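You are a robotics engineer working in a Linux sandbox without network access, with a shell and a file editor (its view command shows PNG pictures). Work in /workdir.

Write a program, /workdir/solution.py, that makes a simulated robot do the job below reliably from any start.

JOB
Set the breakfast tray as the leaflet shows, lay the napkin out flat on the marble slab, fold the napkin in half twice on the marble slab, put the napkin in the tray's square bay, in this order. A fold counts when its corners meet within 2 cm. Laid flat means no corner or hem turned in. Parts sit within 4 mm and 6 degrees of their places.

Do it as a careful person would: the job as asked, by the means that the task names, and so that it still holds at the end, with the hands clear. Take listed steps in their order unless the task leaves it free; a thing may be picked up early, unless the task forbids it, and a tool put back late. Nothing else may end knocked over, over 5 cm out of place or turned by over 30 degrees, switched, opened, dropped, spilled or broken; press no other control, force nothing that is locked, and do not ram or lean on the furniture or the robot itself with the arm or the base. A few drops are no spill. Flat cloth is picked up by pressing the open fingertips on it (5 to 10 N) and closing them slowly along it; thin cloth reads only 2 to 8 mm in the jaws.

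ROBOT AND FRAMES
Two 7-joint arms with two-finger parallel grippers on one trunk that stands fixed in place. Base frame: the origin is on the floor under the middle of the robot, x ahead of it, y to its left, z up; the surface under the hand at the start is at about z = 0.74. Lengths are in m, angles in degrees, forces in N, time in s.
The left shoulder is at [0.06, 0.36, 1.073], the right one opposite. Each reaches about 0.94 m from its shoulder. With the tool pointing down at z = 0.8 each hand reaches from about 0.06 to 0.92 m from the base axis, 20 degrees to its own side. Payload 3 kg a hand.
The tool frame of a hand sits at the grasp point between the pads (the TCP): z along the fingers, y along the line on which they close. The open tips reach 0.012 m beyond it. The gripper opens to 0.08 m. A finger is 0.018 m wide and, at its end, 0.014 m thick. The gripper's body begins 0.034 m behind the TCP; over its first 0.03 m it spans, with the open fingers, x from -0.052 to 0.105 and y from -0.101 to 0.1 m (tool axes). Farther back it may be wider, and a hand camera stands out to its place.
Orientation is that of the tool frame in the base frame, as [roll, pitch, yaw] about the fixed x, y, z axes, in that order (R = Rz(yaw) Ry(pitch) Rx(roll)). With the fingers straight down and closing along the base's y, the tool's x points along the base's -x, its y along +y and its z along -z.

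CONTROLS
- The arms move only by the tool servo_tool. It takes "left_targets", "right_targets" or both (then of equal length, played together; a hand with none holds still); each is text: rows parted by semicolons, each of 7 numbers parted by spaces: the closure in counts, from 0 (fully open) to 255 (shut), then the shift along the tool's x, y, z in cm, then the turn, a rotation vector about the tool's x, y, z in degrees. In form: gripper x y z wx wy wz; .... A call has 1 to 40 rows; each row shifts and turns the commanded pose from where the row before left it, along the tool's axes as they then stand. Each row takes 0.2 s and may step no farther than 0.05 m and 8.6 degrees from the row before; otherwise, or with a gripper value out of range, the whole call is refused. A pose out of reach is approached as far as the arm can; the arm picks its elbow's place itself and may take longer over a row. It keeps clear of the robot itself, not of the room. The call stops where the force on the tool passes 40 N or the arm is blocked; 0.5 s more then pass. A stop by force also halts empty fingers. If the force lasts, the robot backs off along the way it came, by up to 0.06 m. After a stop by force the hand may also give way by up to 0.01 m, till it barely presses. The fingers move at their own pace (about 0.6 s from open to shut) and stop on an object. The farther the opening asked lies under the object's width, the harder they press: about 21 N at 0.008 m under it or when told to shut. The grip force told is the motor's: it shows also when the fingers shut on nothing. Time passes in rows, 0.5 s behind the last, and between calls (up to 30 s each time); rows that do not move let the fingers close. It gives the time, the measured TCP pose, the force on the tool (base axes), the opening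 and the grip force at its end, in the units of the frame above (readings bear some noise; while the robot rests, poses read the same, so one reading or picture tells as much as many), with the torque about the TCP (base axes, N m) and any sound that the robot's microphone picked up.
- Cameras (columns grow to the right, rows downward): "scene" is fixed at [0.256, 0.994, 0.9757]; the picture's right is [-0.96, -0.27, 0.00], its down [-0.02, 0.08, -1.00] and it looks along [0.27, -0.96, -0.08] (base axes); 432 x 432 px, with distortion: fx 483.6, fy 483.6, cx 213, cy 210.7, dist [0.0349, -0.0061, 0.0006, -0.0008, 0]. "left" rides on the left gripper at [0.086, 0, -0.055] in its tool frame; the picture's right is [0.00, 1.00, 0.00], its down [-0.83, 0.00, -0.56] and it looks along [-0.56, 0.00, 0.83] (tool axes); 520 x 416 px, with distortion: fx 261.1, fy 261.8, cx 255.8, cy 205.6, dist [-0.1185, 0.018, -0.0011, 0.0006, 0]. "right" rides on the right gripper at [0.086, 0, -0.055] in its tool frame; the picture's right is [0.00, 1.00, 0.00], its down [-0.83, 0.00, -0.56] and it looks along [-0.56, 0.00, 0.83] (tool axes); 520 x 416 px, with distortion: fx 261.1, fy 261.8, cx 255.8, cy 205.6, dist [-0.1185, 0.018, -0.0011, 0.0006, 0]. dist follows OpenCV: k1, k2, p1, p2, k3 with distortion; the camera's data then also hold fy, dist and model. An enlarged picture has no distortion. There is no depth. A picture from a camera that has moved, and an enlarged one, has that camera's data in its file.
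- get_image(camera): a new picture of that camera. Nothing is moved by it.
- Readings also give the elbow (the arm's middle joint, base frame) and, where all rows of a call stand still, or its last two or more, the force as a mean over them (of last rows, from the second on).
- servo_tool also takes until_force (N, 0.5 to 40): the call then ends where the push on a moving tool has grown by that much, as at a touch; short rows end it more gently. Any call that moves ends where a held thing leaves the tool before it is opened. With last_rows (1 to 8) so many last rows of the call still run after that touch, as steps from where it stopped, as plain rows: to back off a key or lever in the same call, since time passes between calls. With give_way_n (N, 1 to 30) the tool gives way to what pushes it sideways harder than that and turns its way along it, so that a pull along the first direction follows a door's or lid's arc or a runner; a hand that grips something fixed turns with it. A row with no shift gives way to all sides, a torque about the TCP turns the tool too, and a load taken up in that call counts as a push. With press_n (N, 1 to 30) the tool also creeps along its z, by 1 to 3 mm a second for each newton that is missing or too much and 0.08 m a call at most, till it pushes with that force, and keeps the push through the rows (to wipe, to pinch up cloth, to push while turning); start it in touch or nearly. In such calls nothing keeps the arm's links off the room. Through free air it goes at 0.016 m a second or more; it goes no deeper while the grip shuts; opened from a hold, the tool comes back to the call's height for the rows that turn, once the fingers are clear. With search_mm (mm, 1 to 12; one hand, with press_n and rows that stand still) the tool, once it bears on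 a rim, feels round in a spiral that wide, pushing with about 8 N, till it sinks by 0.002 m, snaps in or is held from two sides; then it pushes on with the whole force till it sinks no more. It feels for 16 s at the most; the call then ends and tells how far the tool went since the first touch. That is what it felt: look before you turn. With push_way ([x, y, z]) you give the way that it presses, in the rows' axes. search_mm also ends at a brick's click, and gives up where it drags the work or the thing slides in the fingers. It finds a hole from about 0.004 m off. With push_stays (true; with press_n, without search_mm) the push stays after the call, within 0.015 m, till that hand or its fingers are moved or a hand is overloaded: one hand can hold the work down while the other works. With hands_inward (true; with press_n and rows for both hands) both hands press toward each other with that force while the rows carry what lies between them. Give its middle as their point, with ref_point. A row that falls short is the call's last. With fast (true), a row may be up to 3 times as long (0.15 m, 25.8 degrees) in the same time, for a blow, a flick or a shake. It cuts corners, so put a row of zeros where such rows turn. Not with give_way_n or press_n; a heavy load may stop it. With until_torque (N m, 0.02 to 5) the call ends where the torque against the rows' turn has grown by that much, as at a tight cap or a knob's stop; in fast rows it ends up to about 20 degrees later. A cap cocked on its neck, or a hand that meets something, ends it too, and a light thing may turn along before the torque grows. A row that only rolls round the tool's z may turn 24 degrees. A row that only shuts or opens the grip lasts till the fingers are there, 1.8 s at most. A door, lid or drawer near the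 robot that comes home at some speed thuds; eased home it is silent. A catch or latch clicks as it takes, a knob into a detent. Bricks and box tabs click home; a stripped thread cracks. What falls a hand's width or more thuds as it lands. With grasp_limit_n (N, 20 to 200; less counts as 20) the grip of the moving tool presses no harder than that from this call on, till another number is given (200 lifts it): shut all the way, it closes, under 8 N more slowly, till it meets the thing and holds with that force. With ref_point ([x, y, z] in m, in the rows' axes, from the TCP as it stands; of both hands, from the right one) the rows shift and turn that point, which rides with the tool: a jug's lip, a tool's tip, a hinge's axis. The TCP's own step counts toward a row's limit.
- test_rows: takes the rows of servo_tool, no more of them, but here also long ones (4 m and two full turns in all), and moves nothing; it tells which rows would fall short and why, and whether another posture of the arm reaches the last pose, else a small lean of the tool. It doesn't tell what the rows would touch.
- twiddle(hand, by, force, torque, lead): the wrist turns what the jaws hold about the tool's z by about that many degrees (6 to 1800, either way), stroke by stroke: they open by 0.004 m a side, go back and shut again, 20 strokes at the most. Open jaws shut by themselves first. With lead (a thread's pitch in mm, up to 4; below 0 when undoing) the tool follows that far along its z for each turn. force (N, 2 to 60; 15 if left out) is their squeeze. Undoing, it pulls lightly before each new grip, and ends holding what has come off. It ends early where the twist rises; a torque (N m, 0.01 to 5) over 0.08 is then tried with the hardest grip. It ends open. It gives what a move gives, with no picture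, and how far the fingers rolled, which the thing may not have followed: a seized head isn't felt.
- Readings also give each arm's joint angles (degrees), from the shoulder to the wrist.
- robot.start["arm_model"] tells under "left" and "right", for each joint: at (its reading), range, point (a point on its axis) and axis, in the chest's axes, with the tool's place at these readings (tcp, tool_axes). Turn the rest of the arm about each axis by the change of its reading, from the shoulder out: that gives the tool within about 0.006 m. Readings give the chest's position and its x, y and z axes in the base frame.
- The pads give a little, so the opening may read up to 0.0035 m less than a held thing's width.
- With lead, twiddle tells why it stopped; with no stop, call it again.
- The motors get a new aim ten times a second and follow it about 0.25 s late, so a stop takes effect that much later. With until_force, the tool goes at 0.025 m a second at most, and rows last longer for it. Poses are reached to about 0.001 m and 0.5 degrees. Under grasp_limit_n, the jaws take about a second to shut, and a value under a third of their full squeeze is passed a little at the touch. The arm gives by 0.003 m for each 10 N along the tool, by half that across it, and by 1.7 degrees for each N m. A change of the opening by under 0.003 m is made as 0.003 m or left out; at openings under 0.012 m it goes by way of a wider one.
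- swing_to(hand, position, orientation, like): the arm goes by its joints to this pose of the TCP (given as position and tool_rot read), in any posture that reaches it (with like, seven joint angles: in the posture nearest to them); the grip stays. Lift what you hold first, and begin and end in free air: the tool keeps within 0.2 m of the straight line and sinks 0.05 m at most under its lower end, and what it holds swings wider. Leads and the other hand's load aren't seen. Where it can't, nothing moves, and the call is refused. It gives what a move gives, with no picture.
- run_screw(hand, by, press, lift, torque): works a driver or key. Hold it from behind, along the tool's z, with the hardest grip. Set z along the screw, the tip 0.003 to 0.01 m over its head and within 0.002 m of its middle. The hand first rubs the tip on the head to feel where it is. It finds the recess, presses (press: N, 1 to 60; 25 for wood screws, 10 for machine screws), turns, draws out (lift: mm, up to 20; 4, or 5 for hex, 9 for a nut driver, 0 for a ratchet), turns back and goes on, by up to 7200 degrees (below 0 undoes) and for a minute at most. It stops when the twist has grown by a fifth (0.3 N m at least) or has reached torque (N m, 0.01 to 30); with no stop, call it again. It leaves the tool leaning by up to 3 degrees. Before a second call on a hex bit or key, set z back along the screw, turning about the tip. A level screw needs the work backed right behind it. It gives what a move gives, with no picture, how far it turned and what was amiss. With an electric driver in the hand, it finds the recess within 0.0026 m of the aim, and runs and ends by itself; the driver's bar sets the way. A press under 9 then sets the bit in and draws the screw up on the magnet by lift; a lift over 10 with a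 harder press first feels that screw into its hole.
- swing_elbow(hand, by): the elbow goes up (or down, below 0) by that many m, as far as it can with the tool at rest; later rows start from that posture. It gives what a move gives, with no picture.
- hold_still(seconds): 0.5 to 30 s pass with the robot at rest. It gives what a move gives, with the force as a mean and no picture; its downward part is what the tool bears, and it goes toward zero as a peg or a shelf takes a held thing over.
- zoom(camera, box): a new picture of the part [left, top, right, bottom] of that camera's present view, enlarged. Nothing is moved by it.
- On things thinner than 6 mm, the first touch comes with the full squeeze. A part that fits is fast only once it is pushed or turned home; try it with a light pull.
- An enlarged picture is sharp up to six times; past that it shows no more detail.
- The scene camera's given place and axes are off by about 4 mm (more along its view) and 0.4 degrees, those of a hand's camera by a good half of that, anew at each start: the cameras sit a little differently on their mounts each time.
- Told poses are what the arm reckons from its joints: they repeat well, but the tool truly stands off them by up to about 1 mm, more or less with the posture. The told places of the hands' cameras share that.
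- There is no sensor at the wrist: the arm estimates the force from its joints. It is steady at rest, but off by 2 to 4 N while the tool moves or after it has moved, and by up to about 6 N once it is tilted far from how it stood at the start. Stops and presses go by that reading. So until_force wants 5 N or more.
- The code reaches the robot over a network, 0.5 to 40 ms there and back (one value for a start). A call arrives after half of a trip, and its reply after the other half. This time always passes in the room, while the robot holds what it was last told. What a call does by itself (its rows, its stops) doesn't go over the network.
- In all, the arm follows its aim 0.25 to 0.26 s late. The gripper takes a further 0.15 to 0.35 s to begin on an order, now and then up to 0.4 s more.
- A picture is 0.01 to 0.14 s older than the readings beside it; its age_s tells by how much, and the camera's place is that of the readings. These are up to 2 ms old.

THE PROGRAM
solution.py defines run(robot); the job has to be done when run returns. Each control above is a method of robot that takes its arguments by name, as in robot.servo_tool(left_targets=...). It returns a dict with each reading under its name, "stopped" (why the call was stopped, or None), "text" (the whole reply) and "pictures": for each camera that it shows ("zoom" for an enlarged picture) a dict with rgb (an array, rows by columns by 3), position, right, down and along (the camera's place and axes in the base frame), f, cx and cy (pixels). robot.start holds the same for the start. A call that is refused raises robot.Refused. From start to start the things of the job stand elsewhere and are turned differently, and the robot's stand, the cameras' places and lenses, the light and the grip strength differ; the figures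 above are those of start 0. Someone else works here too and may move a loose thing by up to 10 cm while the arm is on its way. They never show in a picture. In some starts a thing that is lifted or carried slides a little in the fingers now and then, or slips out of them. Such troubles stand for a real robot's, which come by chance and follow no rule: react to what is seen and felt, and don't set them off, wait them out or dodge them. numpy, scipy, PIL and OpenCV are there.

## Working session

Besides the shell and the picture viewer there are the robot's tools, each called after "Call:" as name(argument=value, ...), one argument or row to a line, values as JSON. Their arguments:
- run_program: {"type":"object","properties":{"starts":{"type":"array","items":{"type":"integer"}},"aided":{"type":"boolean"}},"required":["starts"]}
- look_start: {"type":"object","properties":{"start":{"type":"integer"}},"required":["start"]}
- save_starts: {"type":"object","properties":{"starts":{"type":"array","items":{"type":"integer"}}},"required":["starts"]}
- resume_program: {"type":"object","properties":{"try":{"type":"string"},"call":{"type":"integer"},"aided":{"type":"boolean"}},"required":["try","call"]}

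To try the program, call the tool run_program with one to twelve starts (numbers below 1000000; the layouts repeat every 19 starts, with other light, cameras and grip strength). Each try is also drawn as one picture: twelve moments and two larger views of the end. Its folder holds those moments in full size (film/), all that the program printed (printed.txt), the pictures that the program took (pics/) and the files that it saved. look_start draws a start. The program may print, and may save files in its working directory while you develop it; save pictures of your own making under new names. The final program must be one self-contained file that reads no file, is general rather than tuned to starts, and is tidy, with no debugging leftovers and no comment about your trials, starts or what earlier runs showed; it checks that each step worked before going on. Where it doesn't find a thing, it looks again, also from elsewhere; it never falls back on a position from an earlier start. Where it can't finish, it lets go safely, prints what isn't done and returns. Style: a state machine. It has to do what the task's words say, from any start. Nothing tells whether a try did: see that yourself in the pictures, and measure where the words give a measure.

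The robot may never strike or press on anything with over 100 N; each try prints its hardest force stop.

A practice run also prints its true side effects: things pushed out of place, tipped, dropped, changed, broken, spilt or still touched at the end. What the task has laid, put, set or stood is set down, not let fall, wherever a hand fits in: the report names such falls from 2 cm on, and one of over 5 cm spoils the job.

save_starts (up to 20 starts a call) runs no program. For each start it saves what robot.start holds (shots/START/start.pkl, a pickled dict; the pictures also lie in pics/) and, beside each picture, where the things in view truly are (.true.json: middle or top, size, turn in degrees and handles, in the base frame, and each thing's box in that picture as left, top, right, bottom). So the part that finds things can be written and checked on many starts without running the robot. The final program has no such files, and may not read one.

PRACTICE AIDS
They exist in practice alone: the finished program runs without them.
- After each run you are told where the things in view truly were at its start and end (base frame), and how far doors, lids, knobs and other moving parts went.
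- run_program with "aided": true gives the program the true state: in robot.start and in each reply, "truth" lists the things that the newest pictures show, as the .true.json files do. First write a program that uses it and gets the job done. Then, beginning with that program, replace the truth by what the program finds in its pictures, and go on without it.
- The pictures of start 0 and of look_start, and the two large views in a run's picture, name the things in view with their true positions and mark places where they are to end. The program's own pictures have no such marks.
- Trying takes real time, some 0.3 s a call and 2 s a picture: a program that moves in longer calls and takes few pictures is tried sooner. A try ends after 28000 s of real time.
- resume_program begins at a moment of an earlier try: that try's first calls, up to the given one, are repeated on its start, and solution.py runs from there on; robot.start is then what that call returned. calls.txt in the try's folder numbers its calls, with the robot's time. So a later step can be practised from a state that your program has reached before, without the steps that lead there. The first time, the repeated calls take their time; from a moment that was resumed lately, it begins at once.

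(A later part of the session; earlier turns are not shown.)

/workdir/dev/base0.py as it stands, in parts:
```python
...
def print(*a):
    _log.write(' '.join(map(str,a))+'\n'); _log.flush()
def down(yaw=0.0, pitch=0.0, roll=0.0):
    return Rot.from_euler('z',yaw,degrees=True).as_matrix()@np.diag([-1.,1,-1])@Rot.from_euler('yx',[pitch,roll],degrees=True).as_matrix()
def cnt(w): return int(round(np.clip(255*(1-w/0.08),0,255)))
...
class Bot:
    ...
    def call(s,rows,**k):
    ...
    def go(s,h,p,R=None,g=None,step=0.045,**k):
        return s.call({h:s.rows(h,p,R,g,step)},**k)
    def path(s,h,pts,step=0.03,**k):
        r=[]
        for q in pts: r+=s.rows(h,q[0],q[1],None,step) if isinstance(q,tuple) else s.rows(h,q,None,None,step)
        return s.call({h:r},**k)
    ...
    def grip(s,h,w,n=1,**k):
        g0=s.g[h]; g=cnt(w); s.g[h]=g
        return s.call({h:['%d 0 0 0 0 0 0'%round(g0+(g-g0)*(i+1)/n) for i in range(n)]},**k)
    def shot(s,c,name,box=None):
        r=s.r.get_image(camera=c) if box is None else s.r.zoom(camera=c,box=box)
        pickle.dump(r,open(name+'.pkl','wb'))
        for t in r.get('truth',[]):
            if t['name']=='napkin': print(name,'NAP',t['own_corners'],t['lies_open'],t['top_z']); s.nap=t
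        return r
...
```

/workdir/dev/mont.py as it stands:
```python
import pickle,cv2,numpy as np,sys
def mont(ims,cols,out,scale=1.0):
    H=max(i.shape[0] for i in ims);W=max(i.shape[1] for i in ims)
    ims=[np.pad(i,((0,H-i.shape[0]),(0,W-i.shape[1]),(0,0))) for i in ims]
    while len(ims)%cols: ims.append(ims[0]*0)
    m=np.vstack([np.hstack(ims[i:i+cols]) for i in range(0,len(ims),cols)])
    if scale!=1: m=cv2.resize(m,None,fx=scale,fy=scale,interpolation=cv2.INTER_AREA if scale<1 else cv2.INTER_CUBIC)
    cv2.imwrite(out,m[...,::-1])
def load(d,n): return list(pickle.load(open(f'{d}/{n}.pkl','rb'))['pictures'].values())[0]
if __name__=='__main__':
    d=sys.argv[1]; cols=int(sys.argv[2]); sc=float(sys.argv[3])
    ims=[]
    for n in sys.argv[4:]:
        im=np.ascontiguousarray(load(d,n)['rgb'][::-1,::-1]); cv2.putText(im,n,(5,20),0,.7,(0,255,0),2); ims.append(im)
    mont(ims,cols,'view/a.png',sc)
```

Call:
resume_program(
  try="005_start8",
  call=14,
  aided=true,
)

```text
start 8: the program ran to its end; ended at 60 s after 22 calls; force stops 0; side effects: none; picture: runs/006_start8/film.png
truly, at the start (base frame, m): blue coffee beaker middle [0.757, 0.23, 0.773], turned 67.0 degrees; small honey pot middle [0.475, 0.257, 0.766], turned -92.0 degrees; yellow egg cup middle [0.727, 0.346, 0.763], turned -162.0 degrees; boiled egg middle [0.647, 0.236, 0.767], turned 109.0 degrees; salt shaker middle [0.576, 0.249, 0.769], turned 47.0 degrees; pepper shaker middle [0.534, 0.413, 0.769], turned -35.0 degrees; green butter pot middle [0.467, 0.365, 0.754], turned -56.0 degrees; napkin middle [0.64, -0.015, 0.755], its own corners [[0.679, 0.011, 0.741], [0.732, -0.07, 0.762], [0.636, -0.119, 0.741], [0.548, 0.088, 0.741]], 36% lying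 open; marble slab top [0.645, -0.01, 0.74], turned 90.0 degrees; tray's square bay top [0.571, -0.356, 0.747], turned -90.0 degrees; wooden egg rest middle [0.61, 0.37, 0.749], turned -90.0 degrees; fat ball middle [0.505, 0.5, 0.781], turned -90.0 degrees; breakfast tray middle [0.638, -0.356, 0.756], turned -90.0 degrees; red feeder roof middle [0.675, 0.55, 0.78], turned 0.0 degrees; fat ball middle [0.505, 0.58, 0.781], turned -90.0 degrees; breakfast leaflet middle [0.93, 0.024, 0.873], turned -89.0 degrees
truly, at the end (base frame, m): blue coffee beaker middle [0.757, 0.23, 0.773], turned 67.0 degrees; small honey pot middle [0.475, 0.257, 0.766], turned -92.0 degrees; yellow egg cup middle [0.727, 0.346, 0.763], turned -162.0 degrees; boiled egg middle [0.647, 0.236, 0.767], turned 109.0 degrees; salt shaker middle [0.576, 0.249, 0.769], turned 47.0 degrees; pepper shaker middle [0.534, 0.413, 0.769], turned -35.0 degrees; green butter pot middle [0.467, 0.365, 0.754], turned -56.0 degrees; napkin middle [0.66, 0.015, 0.744], its own corners [[0.684, 0.079, 0.767], [0.514, 0.102, 0.751], [0.502, -0.124, 0.743], [0.719, -0.119, 0.754]], 66% lying open; marble slab top [0.645, -0.01, 0.74], turned 90.0 degrees; tray's square bay top [0.571, -0.356, 0.747], turned -90.0 degrees; breakfast tray middle [0.638, -0.356, 0.756], turned -90.0 degrees; slotted plant pot middle [0.505, -0.56, 0.771], turned -90.0 degrees; level float middle [0.59, -0.555, 0.785], turned -90.0 degrees; breakfast leaflet middle [0.93, 0.024, 0.873], turned -89.0 degrees; cork stopper middle [0.665, -0.553, 0.765], turned -90.0 degrees; slotted plant pot middle [0.505, -0.643, 0.771], turned -90.0 degrees
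```

```bash
cd /workdir; cat runs/006_start8/log.txt | cut -c1-170; python3 dev/mont.py runs/006_start8 4 0.9 a0 a1 a2 a3
```

```text
left -> [ 0.5844 -0.0079  0.95  ] err [-0.9 -0.8  1.2] F [-0.2, 3.0, 1.5] w 0.0802 0.1  t 29.1
left -> [ 0.5844 -0.0079  0.83  ] err [-1.7 -1.4  0.3] F [-0.3, -0.1, 0.4] w 0.0399 0.1  t 30.4
left -> [ 0.5844 -0.0079  0.762 ] err [-1.3 -1.   0.3] F [0.1, 1.8, 1.5] w 0.0399 0.0  t 31.3
left -> [ 0.5844 -0.0079  0.745 ] err [-1.1 -1.4  9.7] F [-0.4, 1.7, 1.9] w 0.0399 0.0 stopped in row 5 (left hand): the force on the tool changed  t 32.7
left -> [ 0.5832 -0.0093  0.7547] err [ 0.1 -0.5  0. ] F [-1.2, 1.2, 7.1] w 0.0019 30.8  t 35.4
left -> [ 0.5844 -0.0079  0.78  ] err [-0.7  0.1 -2.4] F [-0.6, 1.3, 0.6] w 0.0019 30.4  t 36.4
left -> [0.52 0.1  1.12] err [ 0.8 -2.9 -1.2] F [-0.2, 0.2, -0.2] w 0.0019 30.6  t 39.7
right -> [ 0.52 -0.12  1.12] err [-0.1  0.   0.4] F [-1.1, 3.9, 0.1] w 0.0019 31.4  t 39.7
left -> [0.52 0.11 1.12] err [ -1.7 -13.9   0.9] F [0.1, -26.3, 1.0] w 0.0023 31.4  t 42.0
right -> [ 0.52 -0.13  1.12] err [-2.7 10.3  1.3] F [0.4, 27.7, -2.3] w 0.0023 31.6  t 42.0
a0 NAP [[0.477, 0.051, 1.092], [0.544, 0.156, 0.863], [0.527, -0.095, 0.828], [0.508, -0.099, 1.109]] 0.14 1.12
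s0 NAP [[0.476, 0.051, 1.092], [0.541, 0.155, 0.864], [0.527, -0.095, 0.828], [0.508, -0.099, 1.109]] 0.14 1.12
left -> [0.52 0.15 1.12] err [ -3.9 -57.7   1.3] F [-0.1, -10.0, 1.2] w 0.0019 30.7 stopped in row 2 (right hand): the force on the tool changed t 43.1
right -> [ 0.52 -0.17  1.12] err [-4.4 53.4  0.5] F [-0.2, 12.8, -2.9] w 0.0019 30.6 stopped in row 2 (right hand): the force on the tool changed t 43.1
a1 NAP [[0.48, 0.048, 1.083], [0.523, 0.147, 0.861], [0.531, -0.098, 0.825], [0.505, -0.097, 1.109]] 0.14 1.12
left -> [0.385  0.0904 1.1   ] err [ 1.4  2.  -0.2] F [0.3, -6.4, -0.7] w 0.0019 31.3  t 44.6
right -> [ 0.385  -0.1104  1.1   ] err [ 1.6 -1.8 -0.2] F [-0.8, 8.0, -1.4] w 0.0019 31.0  t 44.6
left -> [0.385  0.0904 0.98  ] err [1.  2.1 1.1] F [-1.6, -4.8, 1.1] w 0.0019 31.1  t 46.0
right -> [ 0.385  -0.1104  0.98  ] err [ 1.2 -1.7  1.4] F [-0.9, 9.3, -0.3] w 0.0019 30.7  t 46.0
left -> [0.595  0.0904 0.8   ] err [0.6 3.8 1.1] F [-0.7, -7.6, 1.9] w 0.0019 31.0  t 48.5
right -> [ 0.595  -0.1104  0.8   ] err [ 0.7 -1.6  1.4] F [0.5, 11.3, -0.5] w 0.0019 31.3  t 48.5
left -> [0.745  0.0904 0.762 ] err [0.  4.  0.7] F [-0.5, -8.6, 1.3] w 0.0019 30.8  t 50.6
right -> [ 0.745  -0.1104  0.762 ] err [ 0.5 -2.5  0.8] F [-2.0, 10.7, -0.5] w 0.0019 30.8  t 50.6
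a2 NAP [[0.689, 0.065, 0.761], [0.513, 0.102, 0.751], [0.502, -0.124, 0.743], [0.735, -0.093, 0.752]] 0.63 0.766
left -> [0.745  0.0904 0.762 ] err [ 1.4  6.6 -2. ] F [0.3, 0.3, 2.0] w 0.03 0.1  t 52.2
right -> [ 0.745  -0.1104  0.762 ] err [ 0.7 -2.7  0.6] F [0.0, 2.1, 0.9] w 0.03 0.0  t 52.2
left -> [0.745  0.0904 0.85  ] err [-0.5 -0.8  0.3] F [-0.3, 2.1, 0.3] w 0.03 0.0  t 53.7
right -> [ 0.745  -0.1104  0.85  ] err [ 1.5 -7.6  0.2] F [0.8, 0.5, -0.6] w 0.03 0.0  t 53.7
left -> [0.5  0.35 1.  ] err [-0.3 -1.5 -0.6] F [-0.5, 1.5, 0.1] w 0.03 0.1  t 56.8
right -> [ 0.5  -0.35  1.  ] err [ 0.8 -0.7 -0.8] F [0.3, 2.2, 0.2] w 0.03 0.0  t 56.8
left -> [ 0.675 -0.01   1.05 ] err [-13.2  24.4  -4.3] F [1.2, 0.4, 0.3] w 0.0802 0.1  t 59.7
a3 NAP [[0.684, 0.079, 0.767], [0.514, 0.102, 0.751], [0.502, -0.124, 0.743], [0.719, -0.119, 0.754]] 0.66 0.777
```

View /workdir/view/a.png

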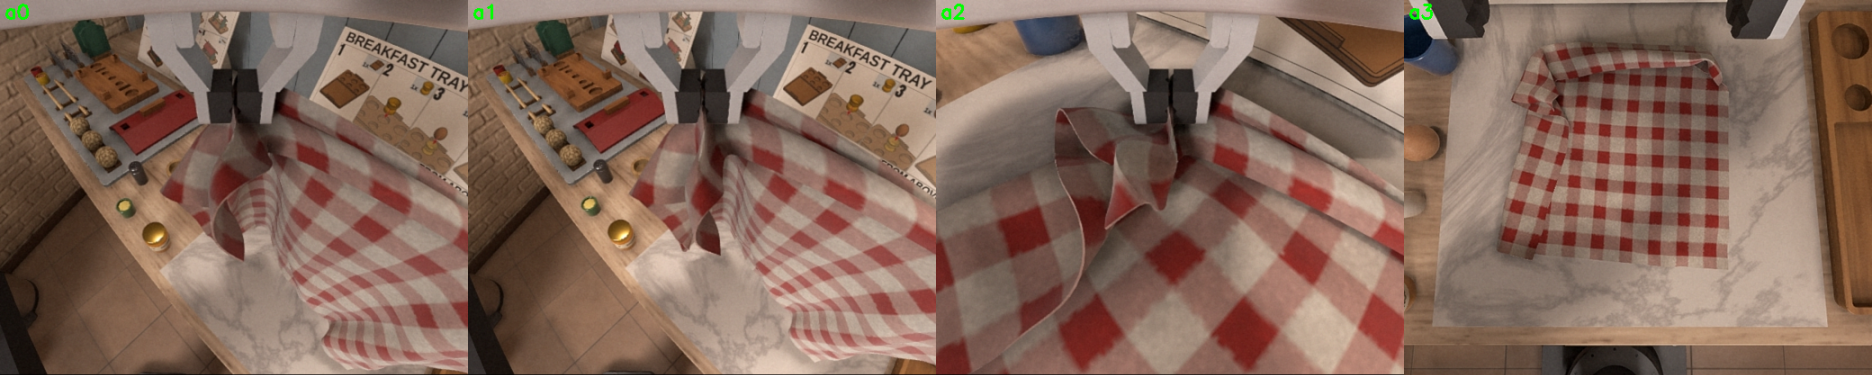

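```bash
cd /workdir; cat dev/base0.py > solution.py; cat >> solution.py <<'E'
def run(robot):
    b=Bot(robot); S=np.array([0.645,-0.01])
    b.go('left',[0.5,0.35,1.0],down())
    b.go('right',[0.5,-0.13,0.85],down(0))
    b.shot('right','x')
    d=np.array([1,1])/2**.5
    tests=[(0.022,0.025,-45),(0.015,0.03,-45),(0.008,0.03,-45),(0.0,0.04,-45),(0.02,0.016,-45),(0.03,0.025,45)]
    for k,(a,w,yaw) in enumerate(tests):
        c=np.array(b.nap['own_corners'][2][:2]); q=c+a*d
        print('TEST',a,w,yaw)
        b.go('right',[*q,0.80],down(yaw),cnt(w))
        b.go('right',[*q,0.762]); b.go('right',[*q,0.745],step=0.004,until_force=5)
        b.grip('right',0,3,press_n=7)
        b.shot('right',f'p{k}',[176,200,336,328])
        b.go('right',[*(q+0.01*d),0.79],step=0.02)
        b.shot('right',f'l{k}',[136,140,376,332])
        print('REL',np.array(b.nap['own_corners'][2])-b.p['right'])
        b.go('right',[*(q-0.012*d),0.757],step=0.02)
        b.grip('right',0.02)
        b.go('right',[*q,0.82],step=0.02)
        b.shot('right',f'r{k}',[136,40,376,232])
E
```

```text
(no output)
```

Call:
resume_program(
  try="006_start8",
  call=36,
  aided=true,
)

```text
start 8: the program ran to its end; ended at 135 s after 69 calls; force stops 0; side effects: none; picture: runs/007_start8/film.png
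truly, at the start (base frame, m): blue coffee beaker middle [0.757, 0.23, 0.773], turned 67.0 degrees; small honey pot middle [0.475, 0.257, 0.766], turned -92.0 degrees; yellow egg cup middle [0.727, 0.346, 0.763], turned -162.0 degrees; boiled egg middle [0.647, 0.236, 0.767], turned 109.0 degrees; salt shaker middle [0.576, 0.249, 0.769], turned 47.0 degrees; pepper shaker middle [0.534, 0.413, 0.769], turned -35.0 degrees; green butter pot middle [0.467, 0.365, 0.754], turned -56.0 degrees; napkin middle [0.64, -0.015, 0.755], its own corners [[0.679, 0.011, 0.741], [0.732, -0.07, 0.762], [0.636, -0.119, 0.741], [0.548, 0.088, 0.741]], 36% lying open; marble slab top [0.645, -0.01, 0.74], turned 90.0 degrees; tray's square bay top [0.571, -0.356, 0.747], turned -90.0 degrees; wooden egg rest middle [0.61, 0.37, 0.749], turned -90.0 degrees; fat ball middle [0.505, 0.5, 0.781], turned -90.0 degrees; breakfast tray middle [0.638, -0.356, 0.756], turned -90.0 degrees; red feeder roof middle [0.675, 0.55, 0.78], turned 0.0 degrees; fat ball middle [0.505, 0.58, 0.781], turned -90.0 degrees; breakfast leaflet middle [0.93, 0.024, 0.873], turned -89.0 degrees
truly, at the end (base frame, m): blue coffee beaker middle [0.757, 0.23, 0.773], turned 67.0 degrees; small honey pot middle [0.475, 0.257, 0.766], turned -92.0 degrees; yellow egg cup middle [0.727, 0.346, 0.763], turned -162.0 degrees; boiled egg middle [0.647, 0.236, 0.767], turned 109.0 degrees; salt shaker middle [0.576, 0.249, 0.769], turned 47.0 degrees; pepper shaker middle [0.534, 0.413, 0.769], turned -35.0 degrees; green butter pot middle [0.467, 0.365, 0.754], turned -56.0 degrees; napkin middle [0.621, -0.02, 0.744], its own corners [[0.647, 0.05, 0.766], [0.478, 0.058, 0.752], [0.46, -0.157, 0.741],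 [0.675, -0.162, 0.753]], 64% lying open; marble slab top [0.645, -0.01, 0.74], turned 90.0 degrees; tray's square bay top [0.571, -0.356, 0.747], turned -90.0 degrees; fat ball middle [0.505, 0.5, 0.781], turned -90.0 degrees; wooden egg rest middle [0.61, 0.37, 0.749], turned -90.0 degrees; breakfast tray middle [0.638, -0.356, 0.756], turned -90.0 degrees; fat ball middle [0.505, 0.58, 0.781], turned -90.0 degrees; red feeder roof middle [0.675, 0.55, 0.78], turned 0.0 degrees; fat ball middle [0.505, 0.66, 0.781], turned -90.0 degrees
```

```bash
cd /workdir; grep -A40 TEST runs/007_start8/log.txt | awk '/TEST|REL/{print} /^[plr][0-9] NAP/{print $1,$9,$10,$11} /right ->/{n++; if(n%8==4||n%8==5) print $0}' | cut -c1-130; python3 dev/mont.py runs/007_start8 6 0.6 p0 p1 p2 p3 p4 p5 l0 l1 l2 l3 l4 l5 r0 r1 r2 r3 r4 r5
```

```text
TEST 0.022 0.025 -45
right -> [ 0.5171 -0.109   0.7539] err [ 0.6 -0.2 -0.1] F [1.0, 1.1, 6.9] w 0.0 24.3  t 70.6
p0 [0.513, -0.114, 0.74],
right -> [ 0.5246 -0.1014  0.79  ] err [-1.  -0.5 -4. ] F [0.2, 0.2, -0.2] w 0.0 24.2  t 71.5
l0 [0.502, -0.122, 0.742],
REL [-0.0216 -0.0201 -0.044 ]
r0 [0.502, -0.122, 0.742],
TEST 0.015 0.03 -45
right -> [ 0.5132 -0.1109  0.7537] err [0.7 0.2 0. ] F [1.8, -0.1, 5.5] w 0.0004 2.5  t 85.4
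p1 [0.514, -0.112, 0.74],
right -> [ 0.5197 -0.1043  0.79  ] err [-0.8  0.5 -3.4] F [-1.8, 1.4, -0.9] w 0.0 0.0  t 87.1
l1 [0.495, -0.127, 0.742],
REL [-0.0247 -0.0227 -0.048 ]
r1 [0.492, -0.129, 0.742],
TEST 0.008 0.03 -45
right -> [ 0.4982 -0.1227  0.754 ] err [ 0.2  0.2 -0.2] F [-0.2, 0.1, 8.4] w 0.0019 6.2  t 100.6
p2 [0.5, -0.124, 0.74],
right -> [ 0.5047 -0.1163  0.79  ] err [-1.7 -0.7 -3.6] F [-1.6, 1.2, -2.0] w 0.0019 6.2  t 101.6
l2 [0.505, -0.119, 0.773],
REL [ 0.002  -0.002  -0.0134]
r2 [0.477, -0.14, 0.741],
TEST 0.0 0.04 -45
right -> [ 0.4778 -0.1399  0.7538] err [0.9 0.6 0. ] F [-2.2, -0.8, 7.0] w 0.0 24.0  t 110.1
p3 [0.475, -0.148, 0.74],
right -> [ 0.4841 -0.1329  0.79  ] err [-0.3 -0.8 -3.8] F [-0.8, 0.6, -0.9] w 0.0 24.5  t 111.0
l3 [0.471, -0.151, 0.744],
REL [-0.0131 -0.0181 -0.046 ]
r3 [0.47, -0.152, 0.743],
TEST 0.02 0.016 -45
right -> [ 0.4841 -0.1377  0.7539] err [-0.3 -0.4 -0.1] F [-1.8, 1.1, 5.9] w 0.0 21.7  t 119.5
p4 [0.477, -0.146, 0.74],
right -> [ 0.4912 -0.1308  0.79  ] err [-1.1 -0.3 -3.4] F [-1.1, 0.8, -3.4] w 0.0 21.9  t 120.4
l4 [0.468, -0.153, 0.741],
REL [-0.0232 -0.0222 -0.049 ]
r4 [0.464, -0.154, 0.741],
TEST 0.03 0.025 45
right -> [ 0.4857 -0.1333  0.754 ] err [-0.4  0.8 -0.3] F [0.0, 1.4, 4.9] w 0.0 24.3  t 131.1
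p5 [0.46, -0.155, 0.741],
right -> [ 0.4923 -0.1257  0.79  ] err [-0.8 -0.9 -1.9] F [-0.2, 1.9, -2.7] w 0.0 24.0  t 132.0
l5 [0.461, -0.157, 0.741],
REL [-0.0313 -0.0313 -0.049 ]
r5 [0.46, -0.157, 0.741],
```

View /workdir/view/a.png

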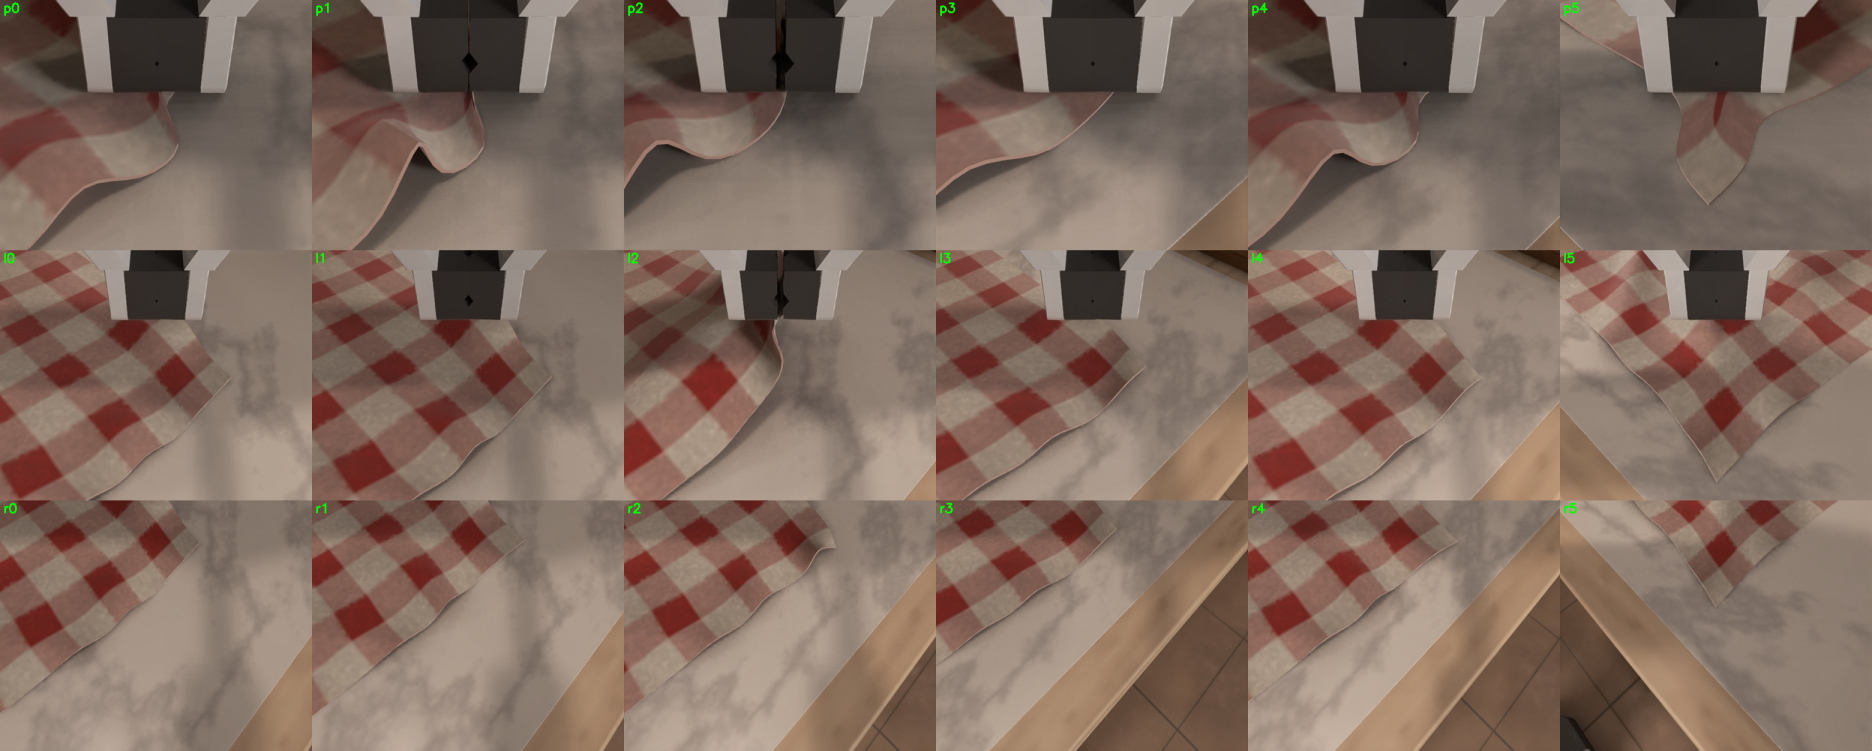

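```bash
cd /workdir; sed -n '16,42p' runs/007_start8/log.txt | grep right | cut -c1-150; python3 -c "import mujoco;print(mujoco.__version__)"; python3 - <<'E'
import sys; sys.path.insert(0,'dev')
from mont import *
im=load('runs/006_start8','a3')['rgb'][::-1,::-1]
cv2.imwrite('view/a.png',cv2.resize(im[30:320,100:400,::-1],None,fx=3,fy=3,interpolation=cv2.INTER_CUBIC))
E
```

```text
right -> [ 0.5126 -0.1114  0.8   ] err [ 0.5 -0.   0.4] F [0.0, 0.0, 1.3] w 0.03 0.1  t 76.4
right -> [ 0.5126 -0.1114  0.762 ] err [1.  0.3 0.1] F [-1.9, 1.5, -0.8] w 0.03 0.0  t 77.1
right -> [ 0.5126 -0.1114  0.745 ] err [0.6 0.5 8.7] F [-1.2, 2.1, 0.5] w 0.03 0.1 stopped in row 4 (right hand): the force on the tool changed t 78.5
right -> [ 0.5132 -0.1109  0.7537] err [0.7 0.2 0. ] F [1.8, -0.1, 5.5] w 0.0004 2.5  t 85.4
right -> [ 0.5197 -0.1043  0.79  ] err [-0.8  0.5 -3.4] F [-1.8, 1.4, -0.9] w 0.0 0.0  t 87.1
right -> [ 0.5041 -0.1199  0.757 ] err [-0.5  0.3 -3. ] F [0.6, 2.3, 0.0] w 0.0 0.1  t 88.1
right -> [ 0.5041 -0.1199  0.757 ] err [-0.4  0.3 -3. ] F [1.2, 1.6, 1.3] w 0.0201 0.1  t 89.2
right -> [ 0.5126 -0.1114  0.82  ] err [ 0.4  0.1 -4.2] F [0.2, -1.1, -1.1] w 0.0201 0.0  t 90.5
right -> [ 0.4977 -0.1233  0.8   ] err [-0.6  0.3  0.6] F [-0.1, 0.8, 0.5] w 0.03 0.2  t 91.8
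right -> [ 0.4977 -0.1233  0.762 ] err [0.  0.3 0.6] F [-0.2, -2.5, 1.3] w 0.03 0.0  t 92.7
right -> [ 0.4977 -0.1233  0.745 ] err [0.5 0.6 9. ] F [-1.7, 1.0, 1.5] w 0.03 0.1 stopped in row 5 (right hand): the force on the tool changed t 94.1
right -> [ 0.4982 -0.1227  0.754 ] err [ 0.2  0.2 -0.2] F [-0.2, 0.1, 8.4] w 0.0019 6.2  t 100.6
right -> [ 0.5047 -0.1163  0.79  ] err [-1.7 -0.7 -3.6] F [-1.6, 1.2, -2.0] w 0.0019 6.2  t 101.6
right -> [ 0.4892 -0.1318  0.757 ] err [0.7 0.3 0.6] F [-1.8, 1.8, 0.5] w 0.0019 6.0  t 102.5
right -> [ 0.4892 -0.1318  0.757 ] err [0.7 0.3 0.6] F [-1.9, 1.6, 0.5] w 0.0198 0.1  t 103.7
right -> [ 0.4977 -0.1233  0.82  ] err [ 0.8 -0.5 -0.2] F [-0.3, 1.5, -2.6] w 0.0198 0.0  t 105.0
3.10.0
```

View /workdir/view/a.png

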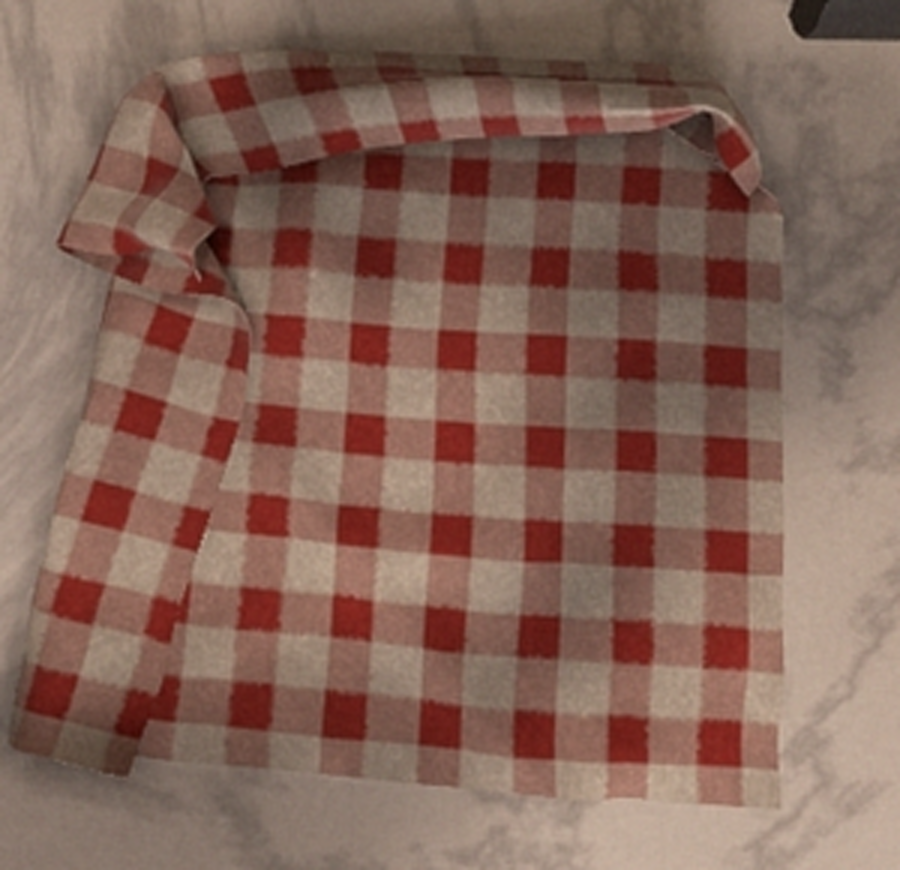

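```bash
cd /workdir; cat >> dev/base0.py <<'E'
def rectify(pic,c,half,res=0.0005,z=0.742):
    n=int(2*half/res); g=(np.arange(n)-n/2+.5)*res
    X,Y=np.meshgrid(c[0]-g,c[1]-g,indexing='ij')
    d=np.stack([X,Y,X*0+z],-1)-pic['position']; w=d@pic['along']; x=d@pic['right']/w; y=d@pic['down']/w
    r2=x*x+y*y; k=pic.get('dist',[0,0]); s=1+k[0]*r2+k[1]*r2*r2
    return cv2.remap(pic['rgb'],(pic['cx']+pic['f']*x*s).astype('f'),(pic['cy']+pic.get('fy',pic['f'])*y*s).astype('f'),cv2.INTER_LINEAR),X,Y
def redness(im):
    l=np.log(cv2.GaussianBlur(im.astype('f'),(0,0),1.2)+6)
    return l[...,0]-2*l[...,1]+l[...,2]
def bisector(pic,c):
    im,X,Y=rectify(pic,c,0.06); r=redness(im); r=np.clip(r-np.percentile(r,20),0,.6)
    gx=-cv2.Sobel(r,cv2.CV_32F,0,1,ksize=7); gy=-cv2.Sobel(r,cv2.CV_32F,1,0,ksize=7)
    m=np.hypot(X-c[0],Y-c[1])<0.055; z=(gx+1j*gy)[m]
    a=np.angle((z**4/(abs(z)**2+1e-9)).sum())/4
    k=m&(r>.15); t=np.arctan2((Y[k]-c[1]).mean(),(X[k]-c[0]).mean())
    A=a+np.pi/4+np.arange(4)*np.pi/2
    return A[np.argmax(np.cos(A-t))]
def e(a): return np.array([np.cos(a),np.sin(a)])
E
cat dev/base0.py > solution.py; cat >> solution.py <<'E'
def run(robot):
    b=Bot(robot)
    T={t['name']:t for t in robot.start['truth']}
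    nap=T['napkin']
    b.go('left',[0.45,0.40,1.05],down())
    s2=2**-.5
    V=[(.008*s2,.008*s2,45,.03,0),(.008*s2,.008*s2,45,.03,4),(.003*s2,.003*s2,45,.03,4),(.013*s2,.013*s2,45,.04,3),
       (.028*s2,.028*s2,45,.04,0),(.02,.004,0,.028,0),(.02,.004,0,.034,0),(.005,.004,0,.025,4),(.003,.003,135,.02,0),(.021,.021,135,.034,0),(.02,.004,90,.025,4),(.02,.02,0,.03,0)]
    seed=int(nap['centre'][0]*1000); rng=np.random.default_rng(seed)
    c=np.array(nap['own_corners'][3][:2]); sched=seed%2
    b.go('right',[c[0],c[1],0.86],down(0))
    for n,k in enumerate(rng.permutation(len(V))):
        u,v,phi,w,roll=V[k]; sched=(n+seed)%3
        b.go('right',[c[0],c[1],0.84],down(0),0)
        pic=b.shot('right',f'v{n}')['pictures']['right']
        c=np.array(b.nap['own_corners'][3][:2]); cz=b.nap['own_corners'][3][2]
        a=bisector(pic,c); q=c+u*e(a+np.pi/4)+v*e(a-np.pi/4); cl=a+np.pi/4-np.radians(phi)
        yaw=(np.degrees(cl))%180-90
        ax=np.array([*e(cl+np.pi/2),0])
        R=Rot.from_rotvec(-np.radians(roll)*ax).as_matrix()@down(yaw)
        b.go('right',[*q,0.80],R,cnt(w))
        b.go('right',[*q,0.760]); b.go('right',[*q,0.745],step=0.004,until_force=5)
        g0=cnt(w)
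        gs=[[255],[g0,g0,cnt(.014),255],list(np.linspace(g0,cnt(.014),max(2,int((w-.014)/.004)+1)).round())+[255]][sched]
        t0=b.last['clock']
        b.g['right']=255
        r=b.call({'right':['%d 0 0 0 0 0 0'%g for g in gs]},press_n=7); z=r['right_position'][2]; dt=r['clock']-t0
        b.go('right',[*(q+0.01*e(a)),0.79],step=0.02)
        b.shot('right',f'l{n}',[136,140,376,332])
        rel=np.array(b.nap['own_corners'][3])-np.array(b.last['right_position'])+[0,0,0.012]
        print('RES',k,'sched',sched,'cz',cz,'z',z,'dt %.1f'%dt,'w',b.last['right_grip_width'],b.last['right_gripper_force'],'rel %.1f %.1f %.1f'%(rel[:2]@e(a+np.pi/4)*1000,rel[:2]@e(a-np.pi/4)*1000,rel[2]*1000))
        b.go('right',[*(q-0.004*e(a)),0.758],step=0.02)
        b.grip('right',0.02)
        b.go('right',[*q,0.80],step=0.03)
    q=c-0.04*e(a)
    b.go('right',[*q,0.80],down(0));b.go('right',[*q,0.760]); b.go('right',[*q,0.745],step=0.004,until_force=5)
    r=b.grip('right',0.02,3,press_n=7); print('BARE',r['right_position'])
    b.go('right',[*q,0.80])
E
```

```text
(no output)
```

Call:
run_program(
  starts=[2,5,6,7,8,10],
  aided=true,
)

```text
start 2: the program ran to its end; ended at 156 s after 139 calls; force stops 0; side effects: none; picture: runs/008_start2/film.png
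truly, at the start (base frame, m): blue coffee beaker middle [0.672, 0.186, 0.773], turned 3.0 degrees; small honey pot middle [0.627, 0.346, 0.766], turned 31.0 degrees; yellow egg cup middle [0.807, 0.224, 0.763], turned 154.0 degrees; boiled egg middle [0.515, 0.178, 0.767], turned 150.0 degrees; salt shaker middle [0.61, 0.202, 0.769], turned -177.0 degrees; pepper shaker middle [0.435, 0.189, 0.769], turned -88.0 degrees; green butter pot middle [0.377, 0.278, 0.754], turned 22.0 degrees; napkin middle [0.513, -0.109, 0.757], its own corners [[0.552, -0.064, 0.741], [0.596, -0.12, 0.759], [0.563, -0.176, 0.749], [0.392, -0.033, 0.741]], 31% lying open; marble slab top [0.545, -0.06, 0.74], turned 90.0 degrees; tray's square bay top [0.471, -0.406, 0.747], turned -90.0 degrees; wooden egg rest middle [0.51, 0.32, 0.749], turned -90.0 degrees; breakfast tray middle [0.538, -0.406, 0.756], turned -90.0 degrees; fat ball middle [0.405, 0.45, 0.781], turned -90.0 degrees; red feeder roof middle [0.575, 0.5, 0.78], turned 0.0 degrees; fat ball middle [0.405, 0.53, 0.781], turned -90.0 degrees; level float middle [0.49, -0.605, 0.785], turned -90.0 degrees
truly, at the end (base frame, m): blue coffee beaker middle [0.672, 0.186, 0.773], turned 3.0 degrees; small honey pot middle [0.627, 0.346, 0.766], turned 31.0 degrees; yellow egg cup middle [0.807, 0.224, 0.763], turned 154.0 degrees; boiled egg middle [0.515, 0.178, 0.767], turned 150.0 degrees; salt shaker middle [0.61, 0.202, 0.769], turned -177.0 degrees; pepper shaker middle [0.435, 0.189, 0.769], turned -88.0 degrees; green butter pot middle [0.377, 0.278, 0.754], turned 22.0 degrees; napkin middle [0.499, -0.1, 0.755], its own corners [[0.552, -0.064, 0.741], [0.595, -0.117, 0.761], [0.554, -0.174, 0.752], [0.323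, -0.037, 0.741]], 41% lying open; marble slab top [0.545, -0.06, 0.74], turned 90.0 degrees; tray's square bay top [0.471, -0.406, 0.747], turned -90.0 degrees; fat ball middle [0.405, 0.45, 0.781], turned -90.0 degrees; fat ball middle [0.405, 0.53, 0.781], turned -90.0 degrees; red feeder roof middle [0.575, 0.5, 0.78], turned 0.0 degrees; wooden egg rest middle [0.51, 0.32, 0.749], turned -90.0 degrees; fat ball middle [0.405, 0.61, 0.781], turned -90.0 degrees

start 5: the program ran to its end; ended at 176 s after 139 calls; force stops 0; side effects: none; picture: runs/008_start5/film.png
truly, at the start (base frame, m): blue coffee beaker middle [0.81, 0.248, 0.773], turned 38.0 degrees; small honey pot middle [0.751, 0.333, 0.766], turned -120.0 degrees; yellow egg cup middle [0.634, 0.227, 0.763], turned -93.0 degrees; boiled egg middle [0.71, 0.234, 0.767], turned -140.0 degrees; salt shaker middle [0.544, 0.224, 0.769], turned 178.0 degrees; pepper shaker middle [0.489, 0.233, 0.769], turned -145.0 degrees; napkin middle [0.638, -0.044, 0.756], its own corners [[0.654, -0.016, 0.741], [0.733, -0.039, 0.743], [0.705, -0.144, 0.742], [0.497, 0.008, 0.741]], 34% lying open; marble slab top [0.645, -0.06, 0.74], turned 90.0 degrees; tray's square bay top [0.571, -0.406, 0.747], turned -90.0 degrees; short roof peg middle [0.5, 0.697, 0.767], turned -90.0 degrees; short roof peg middle [0.545, 0.697, 0.767], turned -90.0 degrees; fat ball middle [0.505, 0.61, 0.781], turned -90.0 degrees; fat ball middle [0.505, 0.53, 0.781], turned -90.0 degrees; joinery board middle [0.63, 0.775, 0.759], turned -90.0 degrees; feeder floor middle [0.685, 0.775, 0.776], turned -90.0 degrees; fat ball middle [0.505, 0.45, 0.781], turned -90.0 degrees
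truly, at the end (base frame, m): blue coffee beaker middle [0.81, 0.248, 0.773], turned 38.0 degrees; small honey pot middle [0.751, 0.333, 0.766], turned -120.0 degrees; yellow egg cup middle [0.634, 0.227, 0.763], turned -93.0 degrees; boiled egg middle [0.71, 0.234, 0.767], turned -140.0 degrees; salt shaker middle [0.544, 0.224, 0.769], turned 178.0 degrees; napkin middle [0.617, -0.036, 0.753], its own corners [[0.654, -0.015, 0.741], [0.731, -0.031, 0.741], [0.675, -0.161, 0.743], [0.536, -0.022, 0.743]], 42% lying open; marble slab top [0.645, -0.06, 0.74], turned 90.0 degrees; tray's square bay top [0.571, -0.406, 0.747], turned -90.0 degrees; fat ball middle [0.505, 0.45, 0.781], turned -90.0 degrees; fat ball middle [0.505, 0.53, 0.781], turned -90.0 degrees; wooden egg rest middle [0.61, 0.32, 0.749], turned -90.0 degrees; fat ball middle [0.505, 0.61, 0.781], turned -90.0 degrees; red feeder roof middle [0.675, 0.5, 0.78], turned 0.0 degrees; breakfast leaflet middle [0.913, -0.038, 0.873], turned -89.0 degrees; short roof peg middle [0.5, 0.697, 0.767], turned -90.0 degrees; short roof peg middle [0.545, 0.697, 0.767], turned -90.0 degrees

start 6: the program ran to its end; ended at 162 s after 139 calls; force stops 0; side effects: none; picture: runs/008_start6/film.png
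truly, at the start (base frame, m): blue coffee beaker middle [0.737, 0.303, 0.773], turned 149.0 degrees; small honey pot middle [0.827, 0.339, 0.766], turned 22.0 degrees; yellow egg cup middle [0.624, 0.276, 0.763], turned 163.0 degrees; boiled egg middle [0.533, 0.246, 0.767], turned 13.0 degrees; salt shaker middle [0.69, 0.406, 0.769], turned -18.0 degrees; pepper shaker middle [0.488, 0.316, 0.769], turned 83.0 degrees; green butter pot middle [0.478, 0.37, 0.754], turned 176.0 degrees; napkin middle [0.621, -0.012, 0.755], its own corners [[0.653, 0.0, 0.741], [0.675, -0.08, 0.741], [0.563, -0.175, 0.741], [0.544, 0.111, 0.741]], 40% lying open; marble slab top [0.645, -0.01, 0.74], turned 90.0 degrees; tray's square bay top [0.571, -0.356, 0.747], turned -90.0 degrees; fat ball middle [0.505, 0.66, 0.781], turned -90.0 degrees; fat ball middle [0.505, 0.58, 0.781], turned -90.0 degrees; breakfast tray middle [0.638, -0.356, 0.756], turned -90.0 degrees; short roof peg middle [0.5, 0.747, 0.767], turned -90.0 degrees; short roof peg middle [0.545, 0.747, 0.767], turned -90.0 degrees; fat ball middle [0.505, 0.5, 0.781], turned -90.0 degrees
truly, at the end (base frame, m): blue coffee beaker middle [0.737, 0.303, 0.773], turned 149.0 degrees; small honey pot middle [0.827, 0.339, 0.766], turned 22.0 degrees; yellow egg cup middle [0.624, 0.276, 0.763], turned 163.0 degrees; boiled egg middle [0.533, 0.246, 0.767], turned 13.0 degrees; salt shaker middle [0.69, 0.406, 0.769], turned -18.0 degrees; pepper shaker middle [0.488, 0.316, 0.769], turned 83.0 degrees; green butter pot middle [0.478, 0.37, 0.754], turned 176.0 degrees; napkin middle [0.608, 0.011, 0.753], its own corners [[0.656, 0.002, 0.741], [0.675, -0.08, 0.741], [0.517, -0.149, 0.741], [0.489, 0.164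, 0.741]], 52% lying open; marble slab top [0.645, -0.01, 0.74], turned 90.0 degrees; tray's square bay top [0.571, -0.356, 0.747], turned -90.0 degrees; wooden egg rest middle [0.61, 0.37, 0.749], turned -90.0 degrees; fat ball middle [0.505, 0.5, 0.781], turned -90.0 degrees; fat ball middle [0.505, 0.58, 0.781], turned -90.0 degrees; fat ball middle [0.505, 0.66, 0.781], turned -90.0 degrees; red feeder roof middle [0.675, 0.55, 0.78], turned 0.0 degrees

start 7: the program ran to its end; ended at 167 s after 139 calls; force stops 0; side effects: none; picture: runs/008_start7/film.png
truly, at the start (base frame, m): blue coffee beaker middle [0.793, 0.245, 0.773], turned 3.0 degrees; small honey pot middle [0.454, 0.31, 0.766], turned 166.0 degrees; yellow egg cup middle [0.704, 0.205, 0.763], turned 140.0 degrees; boiled egg middle [0.671, 0.292, 0.767], turned -22.0 degrees; salt shaker middle [0.493, 0.371, 0.769], turned 16.0 degrees; pepper shaker middle [0.427, 0.217, 0.769], turned 45.0 degrees; green butter pot middle [0.591, 0.216, 0.754], turned 87.0 degrees; napkin middle [0.581, -0.077, 0.755], its own corners [[0.612, -0.044, 0.741], [0.671, -0.105, 0.741], [0.61, -0.187, 0.744], [0.451, 0.006, 0.741]], 36% lying open; marble slab top [0.595, -0.06, 0.74], turned 90.0 degrees; tray's square bay top [0.521, -0.406, 0.747], turned -90.0 degrees; wooden egg rest middle [0.56, 0.32, 0.749], turned -90.0 degrees; breakfast tray middle [0.588, -0.406, 0.756], turned -90.0 degrees; fat ball middle [0.455, 0.45, 0.781], turned -90.0 degrees; red feeder roof middle [0.625, 0.5, 0.78], turned 0.0 degrees; fat ball middle [0.455, 0.53, 0.781], turned -90.0 degrees; cork stopper middle [0.615, -0.603, 0.765], turned -90.0 degrees
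truly, at the end (base frame, m): blue coffee beaker middle [0.793, 0.245, 0.773], turned 3.0 degrees; small honey pot middle [0.454, 0.31, 0.766], turned 166.0 degrees; yellow egg cup middle [0.704, 0.205, 0.763], turned 140.0 degrees; boiled egg middle [0.671, 0.292, 0.767], turned -22.0 degrees; salt shaker middle [0.493, 0.371, 0.769], turned 16.0 degrees; pepper shaker middle [0.427, 0.217, 0.769], turned 45.0 degrees; green butter pot middle [0.591, 0.216, 0.754], turned 87.0 degrees; napkin middle [0.55, -0.056, 0.751], its own corners [[0.612, -0.041, 0.741], [0.671, -0.105, 0.741], [0.477, -0.231, 0.752], [0.412, 0.043, 0.745]], 59% lying open; marble slab top [0.595, -0.06, 0.74], turned 90.0 degrees; fat ball middle [0.455, 0.45, 0.781], turned -90.0 degrees; fat ball middle [0.455, 0.53, 0.781], turned -90.0 degrees; wooden egg rest middle [0.56, 0.32, 0.749], turned -90.0 degrees; red feeder roof middle [0.625, 0.5, 0.78], turned 0.0 degrees; fat ball middle [0.455, 0.61, 0.781], turned -90.0 degrees; short roof peg middle [0.45, 0.697, 0.767], turned -90.0 degrees; short roof peg middle [0.495, 0.697, 0.767], turned -90.0 degrees

start 8: the program ran to its end; ended at 161 s after 139 calls; force stops 0; side effects: none; picture: runs/008_start8/film.png
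truly, at the start (base frame, m): blue coffee beaker middle [0.757, 0.23, 0.773], turned 67.0 degrees; small honey pot middle [0.475, 0.257, 0.766], turned -92.0 degrees; yellow egg cup middle [0.727, 0.346, 0.763], turned -162.0 degrees; boiled egg middle [0.647, 0.236, 0.767], turned 109.0 degrees; salt shaker middle [0.576, 0.249, 0.769], turned 47.0 degrees; pepper shaker middle [0.534, 0.413, 0.769], turned -35.0 degrees; green butter pot middle [0.467, 0.365, 0.754], turned -56.0 degrees; napkin middle [0.64, -0.015, 0.755], its own corners [[0.679, 0.011, 0.741], [0.732, -0.07, 0.762], [0.636, -0.119, 0.741], [0.548, 0.088, 0.741]], 36% lying open; marble slab top [0.645, -0.01, 0.74], turned 90.0 degrees; tray's square bay top [0.571, -0.356, 0.747], turned -90.0 degrees; wooden egg rest middle [0.61, 0.37, 0.749], turned -90.0 degrees; fat ball middle [0.505, 0.5, 0.781], turned -90.0 degrees; breakfast tray middle [0.638, -0.356, 0.756], turned -90.0 degrees; red feeder roof middle [0.675, 0.55, 0.78], turned 0.0 degrees; fat ball middle [0.505, 0.58, 0.781], turned -90.0 degrees; breakfast leaflet middle [0.93, 0.024, 0.873], turned -89.0 degrees
truly, at the end (base frame, m): blue coffee beaker middle [0.757, 0.23, 0.773], turned 67.0 degrees; small honey pot middle [0.475, 0.257, 0.766], turned -92.0 degrees; yellow egg cup middle [0.727, 0.346, 0.763], turned -162.0 degrees; boiled egg middle [0.647, 0.236, 0.767], turned 109.0 degrees; salt shaker middle [0.576, 0.249, 0.769], turned 47.0 degrees; pepper shaker middle [0.534, 0.413, 0.769], turned -35.0 degrees; green butter pot middle [0.467, 0.365, 0.754], turned -56.0 degrees; napkin middle [0.621, 0.003, 0.752], its own corners [[0.679, 0.012, 0.741], [0.728, -0.087, 0.744], [0.568, -0.163, 0.741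], [0.484, 0.119, 0.741]], 53% lying open; marble slab top [0.645, -0.01, 0.74], turned 90.0 degrees; tray's square bay top [0.571, -0.356, 0.747], turned -90.0 degrees; wooden egg rest middle [0.61, 0.37, 0.749], turned -90.0 degrees; fat ball middle [0.505, 0.5, 0.781], turned -90.0 degrees; fat ball middle [0.505, 0.58, 0.781], turned -90.0 degrees; red feeder roof middle [0.675, 0.55, 0.78], turned 0.0 degrees

start 10: the program ran to its end; ended at 171 s after 139 calls; force stops 0; side effects: none; picture: runs/008_start10/film.png
truly, at the start (base frame, m): blue coffee beaker middle [0.683, 0.288, 0.773], turned -123.0 degrees; small honey pot middle [0.837, 0.403, 0.766], turned -150.0 degrees; yellow egg cup middle [0.565, 0.287, 0.763], turned -112.0 degrees; boiled egg middle [0.578, 0.421, 0.772], turned -108.0 degrees; salt shaker middle [0.663, 0.413, 0.769], turned 47.0 degrees; pepper shaker middle [0.763, 0.352, 0.769], turned 172.0 degrees; green butter pot middle [0.411, 0.303, 0.754], turned -161.0 degrees; napkin middle [0.606, 0.014, 0.755], its own corners [[0.626, 0.041, 0.741], [0.688, -0.016, 0.741], [0.604, -0.111, 0.741], [0.472, 0.086, 0.741]], 37% lying open; marble slab top [0.595, 0.04, 0.74], turned 90.0 degrees; tray's square bay top [0.521, -0.306, 0.747], turned -90.0 degrees; breakfast tray middle [0.588, -0.306, 0.756], turned -90.0 degrees; wooden egg rest middle [0.578, 0.421, 0.749], turned -108.0 degrees; fat ball middle [0.455, 0.55, 0.781], turned -90.0 degrees; red feeder roof middle [0.625, 0.6, 0.78], turned 0.0 degrees; cork stopper middle [0.615, -0.503, 0.765], turned -90.0 degrees; clear sight tube middle [0.685, -0.505, 0.774], turned -90.0 degrees
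truly, at the end (base frame, m): blue coffee beaker middle [0.683, 0.288, 0.773], turned -123.0 degrees; small honey pot middle [0.837, 0.403, 0.766], turned -150.0 degrees; yellow egg cup middle [0.565, 0.287, 0.763], turned -112.0 degrees; boiled egg middle [0.578, 0.421, 0.772], turned -108.0 degrees; salt shaker middle [0.663, 0.413, 0.769], turned 47.0 degrees; pepper shaker middle [0.763, 0.352, 0.769], turned 172.0 degrees; green butter pot middle [0.411, 0.303, 0.754], turned -161.0 degrees; napkin middle [0.577, 0.028, 0.753], its own corners [[0.626, 0.042, 0.741], [0.687, -0.017, 0.741], [0.55, -0.104, 0.741], [0.429, 0.09, 0.741]], 49% lying open; marble slab top [0.595, 0.04, 0.74], turned 90.0 degrees; fat ball middle [0.455, 0.55, 0.781], turned -90.0 degrees; wooden egg rest middle [0.578, 0.421, 0.749], turned -108.0 degrees; fat ball middle [0.455, 0.63, 0.781], turned -90.0 degrees; red feeder roof middle [0.625, 0.6, 0.78], turned 0.0 degrees; fat ball middle [0.455, 0.71, 0.781], turned -90.0 degrees
```

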